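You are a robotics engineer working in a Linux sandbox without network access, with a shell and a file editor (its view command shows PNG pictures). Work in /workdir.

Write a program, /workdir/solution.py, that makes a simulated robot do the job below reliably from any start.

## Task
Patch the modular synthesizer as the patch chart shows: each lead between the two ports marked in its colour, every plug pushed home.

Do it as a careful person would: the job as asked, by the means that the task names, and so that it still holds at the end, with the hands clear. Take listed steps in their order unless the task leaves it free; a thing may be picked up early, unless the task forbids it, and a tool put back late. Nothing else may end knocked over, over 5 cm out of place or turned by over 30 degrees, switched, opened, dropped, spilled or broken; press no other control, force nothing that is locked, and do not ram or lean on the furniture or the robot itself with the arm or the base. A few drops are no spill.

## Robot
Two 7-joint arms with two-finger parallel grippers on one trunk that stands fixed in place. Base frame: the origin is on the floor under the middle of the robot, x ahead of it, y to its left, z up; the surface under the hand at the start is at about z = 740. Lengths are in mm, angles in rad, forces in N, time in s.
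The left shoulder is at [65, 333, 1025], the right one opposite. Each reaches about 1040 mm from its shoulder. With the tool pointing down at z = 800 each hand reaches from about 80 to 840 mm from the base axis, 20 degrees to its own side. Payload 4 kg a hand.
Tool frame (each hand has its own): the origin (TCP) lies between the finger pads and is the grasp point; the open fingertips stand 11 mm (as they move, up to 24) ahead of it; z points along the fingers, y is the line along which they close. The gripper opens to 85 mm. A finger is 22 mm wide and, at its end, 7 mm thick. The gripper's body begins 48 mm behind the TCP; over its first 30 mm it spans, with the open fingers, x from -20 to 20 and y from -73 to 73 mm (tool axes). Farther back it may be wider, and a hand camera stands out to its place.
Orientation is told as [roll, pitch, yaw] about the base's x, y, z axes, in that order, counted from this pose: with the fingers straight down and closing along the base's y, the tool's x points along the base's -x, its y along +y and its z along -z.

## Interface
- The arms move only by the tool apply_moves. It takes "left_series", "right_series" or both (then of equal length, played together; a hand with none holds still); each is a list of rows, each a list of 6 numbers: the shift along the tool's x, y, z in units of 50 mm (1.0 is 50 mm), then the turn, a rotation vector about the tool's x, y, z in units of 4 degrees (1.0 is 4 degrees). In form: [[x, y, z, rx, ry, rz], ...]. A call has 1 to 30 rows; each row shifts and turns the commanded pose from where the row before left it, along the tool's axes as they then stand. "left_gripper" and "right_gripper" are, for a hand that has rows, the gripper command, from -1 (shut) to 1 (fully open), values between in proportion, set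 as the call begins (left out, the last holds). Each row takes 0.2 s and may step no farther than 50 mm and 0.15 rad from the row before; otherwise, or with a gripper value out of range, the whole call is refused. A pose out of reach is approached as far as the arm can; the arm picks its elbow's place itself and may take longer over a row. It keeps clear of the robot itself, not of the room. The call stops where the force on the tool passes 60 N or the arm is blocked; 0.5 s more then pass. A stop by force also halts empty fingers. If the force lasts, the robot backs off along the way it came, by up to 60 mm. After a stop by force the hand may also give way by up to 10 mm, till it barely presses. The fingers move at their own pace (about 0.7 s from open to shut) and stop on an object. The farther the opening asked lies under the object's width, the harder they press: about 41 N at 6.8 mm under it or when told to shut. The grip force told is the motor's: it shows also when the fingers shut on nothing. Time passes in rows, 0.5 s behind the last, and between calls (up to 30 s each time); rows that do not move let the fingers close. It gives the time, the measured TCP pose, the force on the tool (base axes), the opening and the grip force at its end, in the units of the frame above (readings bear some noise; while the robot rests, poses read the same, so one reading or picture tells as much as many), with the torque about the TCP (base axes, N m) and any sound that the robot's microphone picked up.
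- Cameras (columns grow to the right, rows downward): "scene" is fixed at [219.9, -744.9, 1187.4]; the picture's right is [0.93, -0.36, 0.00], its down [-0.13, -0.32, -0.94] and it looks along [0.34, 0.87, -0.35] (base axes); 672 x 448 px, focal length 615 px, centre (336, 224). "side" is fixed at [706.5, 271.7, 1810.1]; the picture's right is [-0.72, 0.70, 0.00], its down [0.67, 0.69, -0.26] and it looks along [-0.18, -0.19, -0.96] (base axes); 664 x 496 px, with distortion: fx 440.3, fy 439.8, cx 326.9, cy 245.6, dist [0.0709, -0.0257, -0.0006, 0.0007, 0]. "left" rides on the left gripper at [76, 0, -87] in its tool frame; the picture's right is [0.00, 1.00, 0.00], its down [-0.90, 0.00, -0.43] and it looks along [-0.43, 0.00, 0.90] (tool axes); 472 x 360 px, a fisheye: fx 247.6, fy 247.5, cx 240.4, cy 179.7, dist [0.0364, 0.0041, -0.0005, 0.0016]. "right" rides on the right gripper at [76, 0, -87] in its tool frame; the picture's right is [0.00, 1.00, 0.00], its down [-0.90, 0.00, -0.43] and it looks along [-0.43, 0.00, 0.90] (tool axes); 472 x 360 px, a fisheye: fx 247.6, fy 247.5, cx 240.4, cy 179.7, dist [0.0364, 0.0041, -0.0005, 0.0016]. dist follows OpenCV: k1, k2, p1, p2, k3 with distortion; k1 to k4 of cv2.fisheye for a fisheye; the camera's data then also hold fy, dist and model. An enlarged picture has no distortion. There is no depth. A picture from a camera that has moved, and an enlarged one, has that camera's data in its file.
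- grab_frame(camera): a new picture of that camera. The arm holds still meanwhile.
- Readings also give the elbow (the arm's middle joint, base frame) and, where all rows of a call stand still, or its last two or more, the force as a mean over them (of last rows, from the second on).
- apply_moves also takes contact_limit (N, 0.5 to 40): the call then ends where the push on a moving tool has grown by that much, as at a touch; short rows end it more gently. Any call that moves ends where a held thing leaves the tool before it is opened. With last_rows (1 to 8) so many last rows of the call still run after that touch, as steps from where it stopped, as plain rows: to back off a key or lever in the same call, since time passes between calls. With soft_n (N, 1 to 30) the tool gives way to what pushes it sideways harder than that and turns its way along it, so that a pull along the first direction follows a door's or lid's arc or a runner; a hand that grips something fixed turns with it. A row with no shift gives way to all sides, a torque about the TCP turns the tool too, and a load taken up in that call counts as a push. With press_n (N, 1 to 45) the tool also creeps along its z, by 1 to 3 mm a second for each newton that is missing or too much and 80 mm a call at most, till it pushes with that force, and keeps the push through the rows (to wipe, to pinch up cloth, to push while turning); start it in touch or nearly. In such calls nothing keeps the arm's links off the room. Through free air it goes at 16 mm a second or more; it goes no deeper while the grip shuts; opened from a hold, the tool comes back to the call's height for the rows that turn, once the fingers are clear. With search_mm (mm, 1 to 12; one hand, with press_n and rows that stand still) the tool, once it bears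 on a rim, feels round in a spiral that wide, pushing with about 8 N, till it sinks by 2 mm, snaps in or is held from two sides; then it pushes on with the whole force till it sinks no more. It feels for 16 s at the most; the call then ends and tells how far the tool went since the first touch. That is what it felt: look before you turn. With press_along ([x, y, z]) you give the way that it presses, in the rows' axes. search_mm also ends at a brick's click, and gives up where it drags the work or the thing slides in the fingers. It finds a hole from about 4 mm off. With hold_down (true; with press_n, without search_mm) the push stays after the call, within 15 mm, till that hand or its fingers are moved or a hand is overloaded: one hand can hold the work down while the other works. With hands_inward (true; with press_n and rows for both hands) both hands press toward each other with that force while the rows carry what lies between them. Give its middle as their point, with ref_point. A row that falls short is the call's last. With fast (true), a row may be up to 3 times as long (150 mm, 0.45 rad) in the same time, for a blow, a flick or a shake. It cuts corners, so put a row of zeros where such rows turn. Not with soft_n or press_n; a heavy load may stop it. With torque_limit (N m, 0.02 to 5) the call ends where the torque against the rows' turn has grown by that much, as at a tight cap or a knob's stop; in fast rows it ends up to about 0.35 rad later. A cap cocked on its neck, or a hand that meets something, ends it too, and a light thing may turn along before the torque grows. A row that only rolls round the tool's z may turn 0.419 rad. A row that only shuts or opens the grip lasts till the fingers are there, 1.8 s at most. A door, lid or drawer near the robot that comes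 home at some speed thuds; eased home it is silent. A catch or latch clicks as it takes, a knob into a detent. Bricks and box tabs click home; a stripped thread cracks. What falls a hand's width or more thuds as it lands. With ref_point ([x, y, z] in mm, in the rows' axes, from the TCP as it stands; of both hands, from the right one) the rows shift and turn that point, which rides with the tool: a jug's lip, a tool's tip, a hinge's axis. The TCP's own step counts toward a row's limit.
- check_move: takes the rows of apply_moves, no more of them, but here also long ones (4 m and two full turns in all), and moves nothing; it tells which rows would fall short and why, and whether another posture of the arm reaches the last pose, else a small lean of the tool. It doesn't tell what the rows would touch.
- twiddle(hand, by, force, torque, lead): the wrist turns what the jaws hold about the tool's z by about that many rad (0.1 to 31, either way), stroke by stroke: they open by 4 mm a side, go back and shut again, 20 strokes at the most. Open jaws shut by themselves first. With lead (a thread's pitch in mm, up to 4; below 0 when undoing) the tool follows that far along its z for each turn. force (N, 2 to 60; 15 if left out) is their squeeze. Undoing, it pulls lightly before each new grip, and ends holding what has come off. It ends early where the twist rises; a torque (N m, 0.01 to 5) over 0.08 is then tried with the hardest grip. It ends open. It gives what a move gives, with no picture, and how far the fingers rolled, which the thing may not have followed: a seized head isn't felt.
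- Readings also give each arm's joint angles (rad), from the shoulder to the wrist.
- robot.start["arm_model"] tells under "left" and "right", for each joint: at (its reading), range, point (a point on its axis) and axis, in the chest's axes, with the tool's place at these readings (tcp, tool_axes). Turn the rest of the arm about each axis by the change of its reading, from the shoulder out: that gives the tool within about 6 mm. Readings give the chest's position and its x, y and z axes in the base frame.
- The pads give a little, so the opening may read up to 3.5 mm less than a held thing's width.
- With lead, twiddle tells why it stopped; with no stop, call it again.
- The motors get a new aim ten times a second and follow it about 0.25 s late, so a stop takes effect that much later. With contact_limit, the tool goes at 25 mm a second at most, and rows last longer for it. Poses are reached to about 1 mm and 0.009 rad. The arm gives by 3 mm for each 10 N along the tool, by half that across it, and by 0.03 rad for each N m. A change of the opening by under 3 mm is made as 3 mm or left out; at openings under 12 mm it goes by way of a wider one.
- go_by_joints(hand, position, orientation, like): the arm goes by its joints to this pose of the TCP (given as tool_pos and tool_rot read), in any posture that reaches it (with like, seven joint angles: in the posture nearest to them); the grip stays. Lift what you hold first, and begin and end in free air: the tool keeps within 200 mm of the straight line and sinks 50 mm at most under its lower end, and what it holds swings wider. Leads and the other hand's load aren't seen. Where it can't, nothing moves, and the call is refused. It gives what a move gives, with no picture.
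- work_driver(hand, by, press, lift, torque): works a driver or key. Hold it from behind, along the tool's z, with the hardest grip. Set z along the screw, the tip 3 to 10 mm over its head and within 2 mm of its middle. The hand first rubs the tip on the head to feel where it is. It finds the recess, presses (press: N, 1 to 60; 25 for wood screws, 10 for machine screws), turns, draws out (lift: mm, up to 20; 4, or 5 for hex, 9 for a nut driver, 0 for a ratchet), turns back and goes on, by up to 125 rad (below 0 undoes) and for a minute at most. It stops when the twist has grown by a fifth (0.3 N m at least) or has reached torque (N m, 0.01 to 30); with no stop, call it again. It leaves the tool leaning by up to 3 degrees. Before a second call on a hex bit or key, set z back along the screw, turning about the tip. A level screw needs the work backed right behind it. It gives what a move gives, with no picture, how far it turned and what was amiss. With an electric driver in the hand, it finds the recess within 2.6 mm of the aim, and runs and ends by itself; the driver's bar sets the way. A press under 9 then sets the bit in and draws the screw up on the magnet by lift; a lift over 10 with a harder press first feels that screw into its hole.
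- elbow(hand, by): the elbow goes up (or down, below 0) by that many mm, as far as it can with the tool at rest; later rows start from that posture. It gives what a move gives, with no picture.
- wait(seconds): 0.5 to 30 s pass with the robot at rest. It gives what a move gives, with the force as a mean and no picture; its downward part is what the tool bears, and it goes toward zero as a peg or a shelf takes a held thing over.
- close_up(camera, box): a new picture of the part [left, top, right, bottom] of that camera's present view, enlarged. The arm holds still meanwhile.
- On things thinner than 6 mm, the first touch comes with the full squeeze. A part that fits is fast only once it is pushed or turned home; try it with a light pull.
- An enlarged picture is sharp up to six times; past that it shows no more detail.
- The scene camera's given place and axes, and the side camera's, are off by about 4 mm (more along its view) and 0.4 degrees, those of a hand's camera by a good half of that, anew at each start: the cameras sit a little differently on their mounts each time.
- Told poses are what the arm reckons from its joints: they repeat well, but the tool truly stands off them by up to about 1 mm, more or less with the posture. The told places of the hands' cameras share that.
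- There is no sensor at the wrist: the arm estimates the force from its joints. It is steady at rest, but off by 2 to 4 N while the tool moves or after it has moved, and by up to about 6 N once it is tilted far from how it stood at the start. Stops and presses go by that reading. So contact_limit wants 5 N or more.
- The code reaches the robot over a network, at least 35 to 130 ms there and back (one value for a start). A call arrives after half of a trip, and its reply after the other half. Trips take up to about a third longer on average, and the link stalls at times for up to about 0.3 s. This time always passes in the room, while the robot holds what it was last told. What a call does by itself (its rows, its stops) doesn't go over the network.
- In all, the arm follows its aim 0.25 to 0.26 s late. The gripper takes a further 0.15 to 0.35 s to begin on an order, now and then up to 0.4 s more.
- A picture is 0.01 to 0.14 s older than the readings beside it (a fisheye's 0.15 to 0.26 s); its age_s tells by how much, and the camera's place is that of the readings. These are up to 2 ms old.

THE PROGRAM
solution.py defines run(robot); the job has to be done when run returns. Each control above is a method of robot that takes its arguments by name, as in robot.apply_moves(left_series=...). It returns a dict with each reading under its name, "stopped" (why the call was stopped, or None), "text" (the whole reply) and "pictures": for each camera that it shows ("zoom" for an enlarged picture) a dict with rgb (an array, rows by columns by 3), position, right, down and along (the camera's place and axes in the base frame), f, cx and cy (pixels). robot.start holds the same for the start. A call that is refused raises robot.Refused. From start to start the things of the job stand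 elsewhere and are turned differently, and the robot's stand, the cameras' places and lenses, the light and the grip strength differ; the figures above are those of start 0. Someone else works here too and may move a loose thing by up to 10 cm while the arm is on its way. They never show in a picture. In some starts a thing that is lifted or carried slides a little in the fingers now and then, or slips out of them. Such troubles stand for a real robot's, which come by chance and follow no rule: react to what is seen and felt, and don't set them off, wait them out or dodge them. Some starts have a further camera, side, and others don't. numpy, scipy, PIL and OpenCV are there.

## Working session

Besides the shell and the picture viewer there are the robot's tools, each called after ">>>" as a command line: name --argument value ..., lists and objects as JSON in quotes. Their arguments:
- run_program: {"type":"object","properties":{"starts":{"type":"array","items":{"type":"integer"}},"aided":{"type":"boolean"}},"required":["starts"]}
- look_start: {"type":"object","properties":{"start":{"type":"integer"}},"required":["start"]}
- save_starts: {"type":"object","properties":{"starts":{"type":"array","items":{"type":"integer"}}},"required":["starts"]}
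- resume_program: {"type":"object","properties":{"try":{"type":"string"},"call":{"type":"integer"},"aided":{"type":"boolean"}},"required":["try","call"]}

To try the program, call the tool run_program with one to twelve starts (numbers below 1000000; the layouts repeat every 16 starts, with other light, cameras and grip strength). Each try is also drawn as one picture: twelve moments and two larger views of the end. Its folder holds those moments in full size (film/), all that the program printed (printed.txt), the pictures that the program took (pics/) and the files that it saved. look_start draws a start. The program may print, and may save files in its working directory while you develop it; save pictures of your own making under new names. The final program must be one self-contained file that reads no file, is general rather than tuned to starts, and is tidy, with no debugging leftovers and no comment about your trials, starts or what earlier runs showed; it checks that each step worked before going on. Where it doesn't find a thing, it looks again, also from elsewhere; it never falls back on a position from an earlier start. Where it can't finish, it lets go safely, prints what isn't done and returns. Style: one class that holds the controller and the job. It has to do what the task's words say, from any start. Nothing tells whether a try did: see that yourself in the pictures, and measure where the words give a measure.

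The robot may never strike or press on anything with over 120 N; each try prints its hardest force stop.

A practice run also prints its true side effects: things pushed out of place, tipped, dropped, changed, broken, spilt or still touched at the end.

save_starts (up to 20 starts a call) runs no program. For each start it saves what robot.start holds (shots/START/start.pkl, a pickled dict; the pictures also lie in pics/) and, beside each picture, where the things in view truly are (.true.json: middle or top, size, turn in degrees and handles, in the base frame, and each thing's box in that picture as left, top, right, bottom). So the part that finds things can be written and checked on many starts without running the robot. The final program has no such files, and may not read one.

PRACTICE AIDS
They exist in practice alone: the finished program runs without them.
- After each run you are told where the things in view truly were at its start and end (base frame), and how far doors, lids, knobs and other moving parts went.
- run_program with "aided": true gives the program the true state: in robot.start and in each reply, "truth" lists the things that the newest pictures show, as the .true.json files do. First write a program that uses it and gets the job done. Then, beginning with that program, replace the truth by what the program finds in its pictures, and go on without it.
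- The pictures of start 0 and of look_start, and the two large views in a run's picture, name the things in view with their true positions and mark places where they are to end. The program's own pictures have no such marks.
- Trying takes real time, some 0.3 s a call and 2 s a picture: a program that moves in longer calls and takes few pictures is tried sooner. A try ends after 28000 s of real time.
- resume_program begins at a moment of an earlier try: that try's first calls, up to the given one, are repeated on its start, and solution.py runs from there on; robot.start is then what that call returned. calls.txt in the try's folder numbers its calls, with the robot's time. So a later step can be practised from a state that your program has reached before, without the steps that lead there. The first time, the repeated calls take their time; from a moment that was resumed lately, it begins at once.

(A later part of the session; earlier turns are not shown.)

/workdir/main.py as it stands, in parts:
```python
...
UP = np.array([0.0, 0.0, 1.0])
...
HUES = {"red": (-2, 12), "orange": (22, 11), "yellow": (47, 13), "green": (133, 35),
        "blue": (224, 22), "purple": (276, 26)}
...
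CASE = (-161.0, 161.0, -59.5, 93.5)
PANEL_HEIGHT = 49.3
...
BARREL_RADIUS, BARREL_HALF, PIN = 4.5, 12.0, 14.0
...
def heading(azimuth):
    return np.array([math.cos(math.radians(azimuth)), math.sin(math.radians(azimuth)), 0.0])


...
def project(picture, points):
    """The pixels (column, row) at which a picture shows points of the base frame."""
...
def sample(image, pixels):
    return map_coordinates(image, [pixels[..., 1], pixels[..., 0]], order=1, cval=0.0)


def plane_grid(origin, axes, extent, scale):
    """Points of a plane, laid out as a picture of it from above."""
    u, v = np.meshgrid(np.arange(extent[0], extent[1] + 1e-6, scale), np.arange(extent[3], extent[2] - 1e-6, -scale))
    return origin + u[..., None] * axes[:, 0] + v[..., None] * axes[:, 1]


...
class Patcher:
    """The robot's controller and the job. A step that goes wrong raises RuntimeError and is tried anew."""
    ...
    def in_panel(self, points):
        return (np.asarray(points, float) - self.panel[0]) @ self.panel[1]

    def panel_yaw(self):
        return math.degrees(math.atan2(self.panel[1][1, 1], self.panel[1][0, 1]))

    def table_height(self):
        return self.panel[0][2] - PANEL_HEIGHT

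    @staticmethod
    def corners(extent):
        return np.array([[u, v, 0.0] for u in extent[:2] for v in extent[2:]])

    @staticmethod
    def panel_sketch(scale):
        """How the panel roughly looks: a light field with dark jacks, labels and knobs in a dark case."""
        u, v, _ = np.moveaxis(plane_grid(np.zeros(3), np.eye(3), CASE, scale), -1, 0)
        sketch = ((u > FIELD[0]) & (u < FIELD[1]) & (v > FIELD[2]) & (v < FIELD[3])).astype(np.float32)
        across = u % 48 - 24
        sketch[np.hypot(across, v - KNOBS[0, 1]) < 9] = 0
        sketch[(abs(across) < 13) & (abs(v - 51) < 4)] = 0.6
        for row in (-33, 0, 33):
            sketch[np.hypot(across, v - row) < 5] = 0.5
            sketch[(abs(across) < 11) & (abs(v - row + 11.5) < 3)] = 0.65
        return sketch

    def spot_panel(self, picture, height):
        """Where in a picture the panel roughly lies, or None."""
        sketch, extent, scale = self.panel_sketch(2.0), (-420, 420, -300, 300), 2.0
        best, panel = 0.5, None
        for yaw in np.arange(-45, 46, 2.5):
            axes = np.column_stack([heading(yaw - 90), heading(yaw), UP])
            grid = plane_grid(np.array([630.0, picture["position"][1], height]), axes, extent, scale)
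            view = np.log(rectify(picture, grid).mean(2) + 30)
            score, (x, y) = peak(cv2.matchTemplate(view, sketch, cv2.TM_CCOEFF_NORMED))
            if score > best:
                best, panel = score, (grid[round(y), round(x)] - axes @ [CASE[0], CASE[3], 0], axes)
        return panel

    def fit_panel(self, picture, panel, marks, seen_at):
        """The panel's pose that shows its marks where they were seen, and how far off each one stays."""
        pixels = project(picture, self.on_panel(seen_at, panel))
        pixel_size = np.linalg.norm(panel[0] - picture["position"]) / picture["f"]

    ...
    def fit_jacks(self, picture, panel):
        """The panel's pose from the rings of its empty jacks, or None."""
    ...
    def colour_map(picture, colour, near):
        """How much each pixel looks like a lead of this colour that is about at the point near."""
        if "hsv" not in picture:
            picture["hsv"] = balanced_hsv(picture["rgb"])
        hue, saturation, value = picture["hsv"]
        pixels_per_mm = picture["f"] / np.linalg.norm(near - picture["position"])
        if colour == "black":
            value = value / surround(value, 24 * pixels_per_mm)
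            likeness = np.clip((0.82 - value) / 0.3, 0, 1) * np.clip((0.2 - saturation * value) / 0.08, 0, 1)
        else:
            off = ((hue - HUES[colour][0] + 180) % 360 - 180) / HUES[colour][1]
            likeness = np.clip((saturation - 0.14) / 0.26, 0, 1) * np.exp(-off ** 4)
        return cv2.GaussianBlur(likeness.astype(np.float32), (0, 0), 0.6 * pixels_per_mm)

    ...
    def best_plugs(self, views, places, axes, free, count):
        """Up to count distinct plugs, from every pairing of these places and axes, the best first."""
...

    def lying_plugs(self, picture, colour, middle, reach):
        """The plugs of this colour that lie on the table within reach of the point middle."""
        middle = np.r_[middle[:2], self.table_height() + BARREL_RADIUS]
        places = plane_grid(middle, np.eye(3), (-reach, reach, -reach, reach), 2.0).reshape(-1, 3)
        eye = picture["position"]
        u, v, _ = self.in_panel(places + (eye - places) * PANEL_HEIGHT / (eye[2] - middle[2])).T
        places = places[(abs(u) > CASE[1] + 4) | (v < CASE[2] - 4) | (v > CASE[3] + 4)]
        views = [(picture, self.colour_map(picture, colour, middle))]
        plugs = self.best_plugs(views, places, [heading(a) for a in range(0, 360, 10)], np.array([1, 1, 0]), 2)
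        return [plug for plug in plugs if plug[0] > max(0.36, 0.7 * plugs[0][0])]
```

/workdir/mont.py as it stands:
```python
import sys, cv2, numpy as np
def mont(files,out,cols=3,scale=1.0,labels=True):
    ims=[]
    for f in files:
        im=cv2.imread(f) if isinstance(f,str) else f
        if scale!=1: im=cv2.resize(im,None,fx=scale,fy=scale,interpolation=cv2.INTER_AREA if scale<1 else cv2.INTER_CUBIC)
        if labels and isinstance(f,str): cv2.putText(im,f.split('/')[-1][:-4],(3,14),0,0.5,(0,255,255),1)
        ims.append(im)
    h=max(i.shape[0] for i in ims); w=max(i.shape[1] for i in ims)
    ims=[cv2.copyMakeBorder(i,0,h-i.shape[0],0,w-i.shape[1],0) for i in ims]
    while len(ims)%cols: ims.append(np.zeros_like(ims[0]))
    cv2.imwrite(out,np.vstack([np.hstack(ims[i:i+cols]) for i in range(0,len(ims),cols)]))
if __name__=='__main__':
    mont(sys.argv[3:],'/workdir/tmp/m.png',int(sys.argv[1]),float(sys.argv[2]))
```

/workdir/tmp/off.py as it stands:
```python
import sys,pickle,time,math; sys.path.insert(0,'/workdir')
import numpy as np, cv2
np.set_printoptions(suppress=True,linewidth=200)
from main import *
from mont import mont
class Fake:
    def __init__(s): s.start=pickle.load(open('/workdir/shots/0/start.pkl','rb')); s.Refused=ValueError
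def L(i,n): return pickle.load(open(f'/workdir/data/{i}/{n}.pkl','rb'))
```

View /workdir/tmp/m.png

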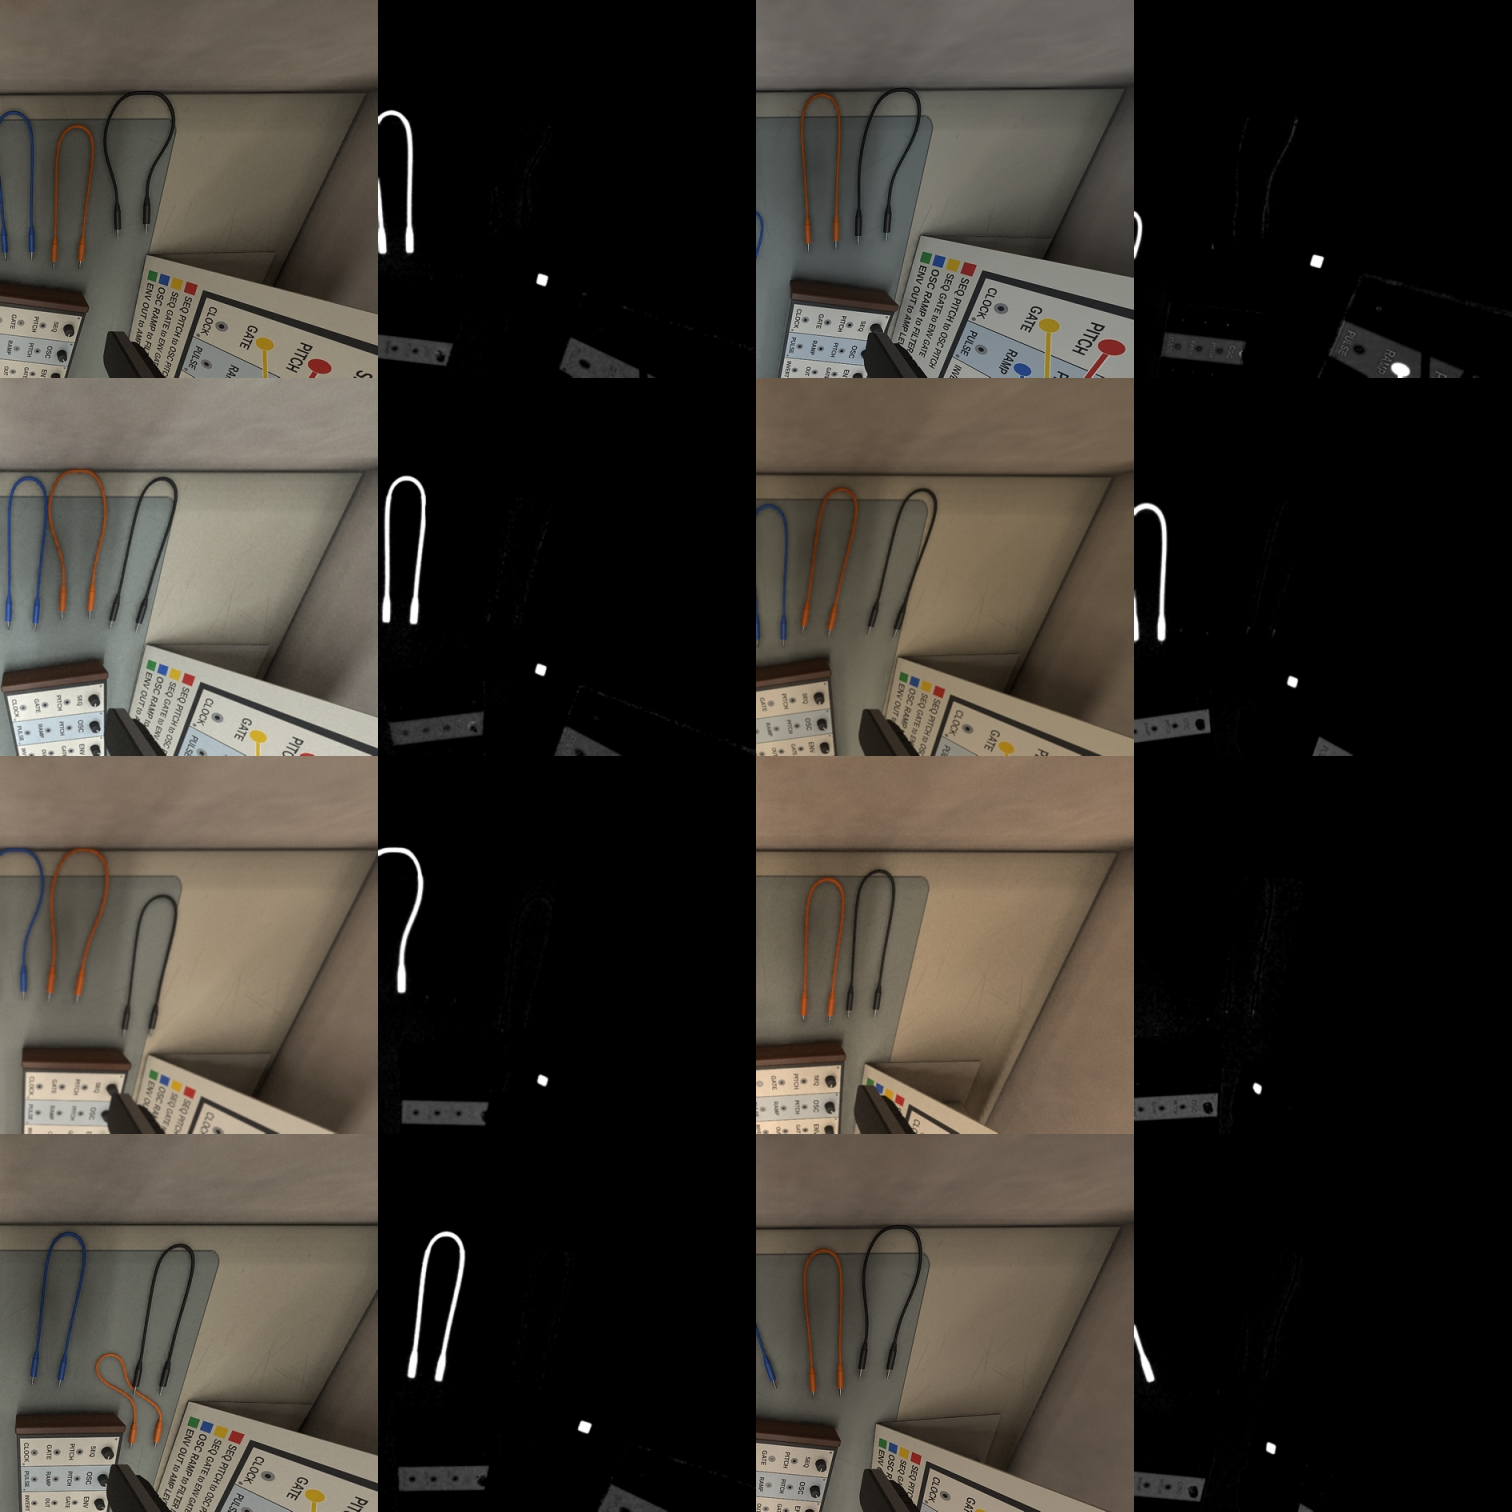

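```bash
cd /workdir && python3 - <<'EOF'
s=open('main.py').read()
s=s.replace('''            likeness = np.clip((saturation - 0.14) / 0.26, 0, 1) * np.exp(-off ** 4)
''','''            tint = saturation * np.exp(-off ** 4)
            purest = cv2.dilate(cv2.blur(tint, (2, 2)), np.ones((int(10 * pixels_per_mm) | 1,) * 2))
            likeness = np.clip((tint / np.maximum(purest, 0.45) - 0.3) / 0.45, 0, 1)
''')
s=s[:s.index('    def lying_plugs')]+'''    @staticmethod
    def cable_score(picture, likeness, place, axis):
        """How clearly a thin cable runs on over the table from a lying plug: 1 at best."""
        ends, bearings, totals = (place - 25 * axis)[None], np.arctan2([-axis[1]], [-axis[0]]), np.zeros(1)
        for _ in range(20):
            bearings = (bearings[:, None] + np.radians([-20, -8, 0, 8, 20])).ravel()
            ahead = np.column_stack([np.cos(bearings), np.sin(bearings), 0 * bearings])
            ends = np.repeat(ends, 5, axis=0) + 5 * ahead
            on, *beside = (sample(likeness, project(picture, ends + s * np.cross(ahead, UP))) for s in (0, -5, 5))
            totals = np.repeat(totals, 5) + on - np.maximum(*beside)
            keep = np.argsort(-totals)[:80]
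            ends, bearings, totals = ends[keep], bearings[keep], totals[keep]
        return totals[0] / 20

    def lying_plugs(self, picture, colour, middle, reach):
        """The plugs of this colour that lie on the table within reach of the point middle, the clearest first."""
        middle = np.r_[middle[:2], self.table_height() + BARREL_RADIUS]
        places = plane_grid(middle, np.eye(3), (-reach, reach, -reach, reach), 2.0).reshape(-1, 3)
        sights = places - picture["position"]
        u, v, _ = self.in_panel(places + sights * PANEL_HEIGHT / sights[:, 2:]).T
        beside_case = (abs(u) > CASE[1] + 4) | (v < CASE[2] - 4) | (v > CASE[3] + 4)
        above_fingers = sights @ picture["down"] < 0.15 * sights @ picture["along"]
        view = picture, self.colour_map(picture, colour, middle)
        plugs = self.best_plugs([view], places[beside_case & above_fingers],
                                [heading(a) for a in range(0, 360, 10)], np.array([1, 1, 0]), 4)
        return [(score, place, axis, self.cable_score(*view, place, axis)) for score, place, axis in plugs]
'''
open('main.py','w').write(s)
EOF
cat > tmp/v7.py <<'EOF'
from off import *
P=Patcher(Fake())
out=[]
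import matplotlib; matplotlib.use('Agg')
EOF
cat > tmp/v7.py <<'EOF'
from off import *
P=Patcher(Fake())
good={};bad=[]
for i in range(16):
    p=P.spot_panel(L(i,'S0')['pic'],789); f=P.fit_jacks(L(i,'S1')['pic'],p); P.panel=(np.r_[f[0][:2],789.3],f[1])
    T={}
    for n in('L0','R0','La','Lb','Ra','Rb','S0','C0'):
        for x in L(i,n)['truth']:
            if x['name'].endswith('plug'): T.setdefault(x['name'][:-5],set()).add(tuple(np.round(x['centre'])))
    for n,mid in(('L0',[600,330]),('R0',[600,-100])):
        o=L(i,n)
        for c in list(HUES)+['black']:
            for a,b,ax,cs in P.lying_plugs(o['pic'],c,np.array(mid),290):
                e=np.linalg.norm(np.array(list(T[c]))-b,axis=1).min() if c in T else None
                if (e is not None and e<8) or (c=='black' and a>0.45 and n=='L0' and b[1]>270 and b[0]>680 and cs>0.3): good.setdefault(c,[]).append((a,cs,e or 0))
                elif a>0.3 and cs>0.2: bad.append((round(a,2),round(cs,2),i,n,c,b[:2].round(),None if e is None else round(e)))
for c,v in good.items(): print(c,len(v),np.percentile(v,[0,10,50,100],axis=0).T.round(2).tolist())
for b in sorted(bad,key=lambda b:-b[0])[:40]: print(*b)
EOF
cd tmp && time python3 v7.py
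```

```text
red 32 [[0.56, 0.64, 0.74, 0.8], [0.31, 0.44, 0.94, 0.99], [0.55, 1.24, 2.97, 5.78]]
orange 32 [[0.7, 0.76, 0.78, 0.82], [0.64, 0.8, 0.99, 0.99], [0.74, 1.49, 2.85, 5.44]]
blue 32 [[0.58, 0.61, 0.65, 0.73], [0.47, 0.79, 0.94, 0.98], [0.52, 0.99, 2.38, 5.83]]
black 33 [[0.46, 0.66, 0.71, 0.82], [0.6, 0.79, 0.93, 0.98], [0.0, 0.0, 0.0, 0.0]]
yellow 30 [[0.65, 0.68, 0.74, 0.78], [0.79, 0.88, 0.98, 0.99], [2.08, 2.32, 3.47, 6.96]]
green 31 [[0.45, 0.69, 0.75, 0.8], [0.55, 0.64, 0.81, 0.95], [0.62, 1.48, 3.7, 7.69]]
0.82 0.87 2 R0 purple [ 711. -164.] None
0.82 0.94 14 R0 purple [ 674. -138.] None
0.81 0.68 0 R0 purple [ 702. -172.] None
0.81 0.87 2 R0 purple [ 751. -168.] None
0.81 0.77 5 R0 purple [ 719. -174.] None
0.81 0.72 5 R0 purple [ 681. -169.] None
0.81 0.92 11 R0 purple [ 704. -111.] None
0.8 0.79 3 R0 purple [ 680. -159.] None
0.8 0.83 7 R0 purple [ 721. -133.] None
0.8 0.94 8 R0 purple [ 681. -125.] None
0.8 0.93 14 R0 purple [ 711. -145.] None
0.79 0.87 6 R0 purple [ 758. -148.] None
0.79 0.93 8 R0 purple [ 721. -125.] None
0.79 0.6 10 R0 purple [ 773. -185.] None
0.79 0.8 10 R0 purple [ 738. -167.] None
0.79 0.92 11 R0 purple [742. -99.] None
0.78 0.71 0 R0 purple [ 740. -159.] None
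0.78 0.64 1 R0 purple [ 703. -170.] None
0.78 0.81 3 R0 purple [ 720. -155.] None
0.78 0.96 4 R0 purple [ 627. -126.] None
0.78 0.93 7 R0 purple [ 681. -131.] None
0.78 0.7 15 R0 purple [ 684. -162.] None
0.77 0.67 15 R0 purple [ 724. -166.] None
0.76 0.69 1 R0 purple [ 740. -155.] None
0.76 0.78 6 R0 purple [ 794. -132.] None
0.76 0.83 9 R0 purple [742. -52.] None
0.76 0.86 13 R0 purple [749. -84.] None
0.76 0.87 13 R0 purple [787. -95.] None
0.75 0.86 9 R0 green [695. -87.] 8
0.73 0.77 9 R0 purple [778. -33.] None
0.72 0.98 9 R0 yellow [549.  11.] 10
0.72 0.55 12 R0 purple [735. -87.] None
0.7 0.96 4 R0 purple [ 588. -119.] None
0.69 0.97 9 R0 yellow [584.  31.] 9
0.69 0.59 12 R0 purple [774. -78.] None
0.62 0.25 12 R0 black [ 783. -285.] None
0.59 0.63 5 R0 black [ 848. -158.] None
0.59 0.59 8 R0 black [ 858. -168.] None
0.59 0.26 12 R0 black [ 744. -277.] None
0.58 0.47 0 L0 black [886. 233.] None
real	0m51.953s
user	0m50.447s
sys	0m1.077s
```

```bash
cd /workdir/tmp && sed -i "s/or (c=='black' and a>0.45/or (c=='purple' and n=='R0' and a>0.6) or (e is not None and e<11 and a>0.6) or (c=='black' and a>0.45/; s/key=lambda b:-b\[0\])\[:40\]/key=lambda b:-b[0]*b[1])[:24]/; s/(a,cs,e or 0)/(a,cs,a*cs)/" v7.py && python3 v7.py; cd .. && python3 mont.py 4 0.8 data/5/Ra.png data/8/Ra.png data/0/La.png data/10/Rb.png
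```

```text
red 32 [[0.56, 0.64, 0.74, 0.8], [0.31, 0.44, 0.94, 0.99], [0.17, 0.28, 0.67, 0.79]]
orange 32 [[0.7, 0.76, 0.78, 0.82], [0.64, 0.8, 0.99, 0.99], [0.49, 0.61, 0.77, 0.81]]
blue 32 [[0.58, 0.61, 0.65, 0.73], [0.47, 0.79, 0.94, 0.98], [0.28, 0.49, 0.61, 0.69]]
black 33 [[0.46, 0.66, 0.71, 0.82], [0.6, 0.79, 0.93, 0.98], [0.27, 0.55, 0.66, 0.8]]
yellow 32 [[0.65, 0.68, 0.73, 0.78], [0.79, 0.88, 0.98, 0.99], [0.57, 0.62, 0.7, 0.77]]
green 32 [[0.45, 0.69, 0.75, 0.8], [0.55, 0.64, 0.81, 0.95], [0.3, 0.44, 0.6, 0.74]]
purple 32 [[0.69, 0.73, 0.79, 0.82], [0.55, 0.64, 0.82, 0.96], [0.4, 0.5, 0.63, 0.77]]
0.51 0.98 6 L0 orange [753. 321.] 98
0.49 0.95 11 R0 yellow [ 543. -257.] 134
0.51 0.88 12 L0 orange [735. 498.] 127
0.49 0.91 3 R0 yellow [ 611. -248.] 126
0.45 0.98 2 L0 orange [646. 405.] 56
0.47 0.93 8 L0 orange [671. 423.] 126
0.45 0.97 10 L0 orange [768. 444.] 138
0.44 0.99 8 L0 orange [702. 386.] 97
0.44 0.99 10 R0 yellow [ 574. -129.] 76
0.5 0.87 12 L0 orange [690. 490.] 117
0.47 0.92 10 L0 orange [728. 440.] 126
0.49 0.88 14 L0 orange [685. 437.] 125
0.45 0.95 7 L0 orange [634. 450.] 133
0.44 0.97 14 L0 orange [680. 398.] 87
0.45 0.94 4 L0 blue [604. 404.] 54
0.44 0.96 4 L0 orange [690. 422.] 78
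0.46 0.91 6 R0 yellow [ 566. -233.] 125
0.42 0.99 0 R0 yellow [ 536. -202.] 102
0.44 0.94 4 R0 yellow [ 559. -185.] 138
0.51 0.81 3 R0 yellow [ 568. -258.] 109
0.43 0.95 4 R0 yellow [ 533. -211.] 141
0.45 0.9 6 L0 blue [670. 462.] 133
0.45 0.9 7 L0 orange [674. 450.] 129
0.46 0.88 6 L0 blue [630. 462.] 128
```

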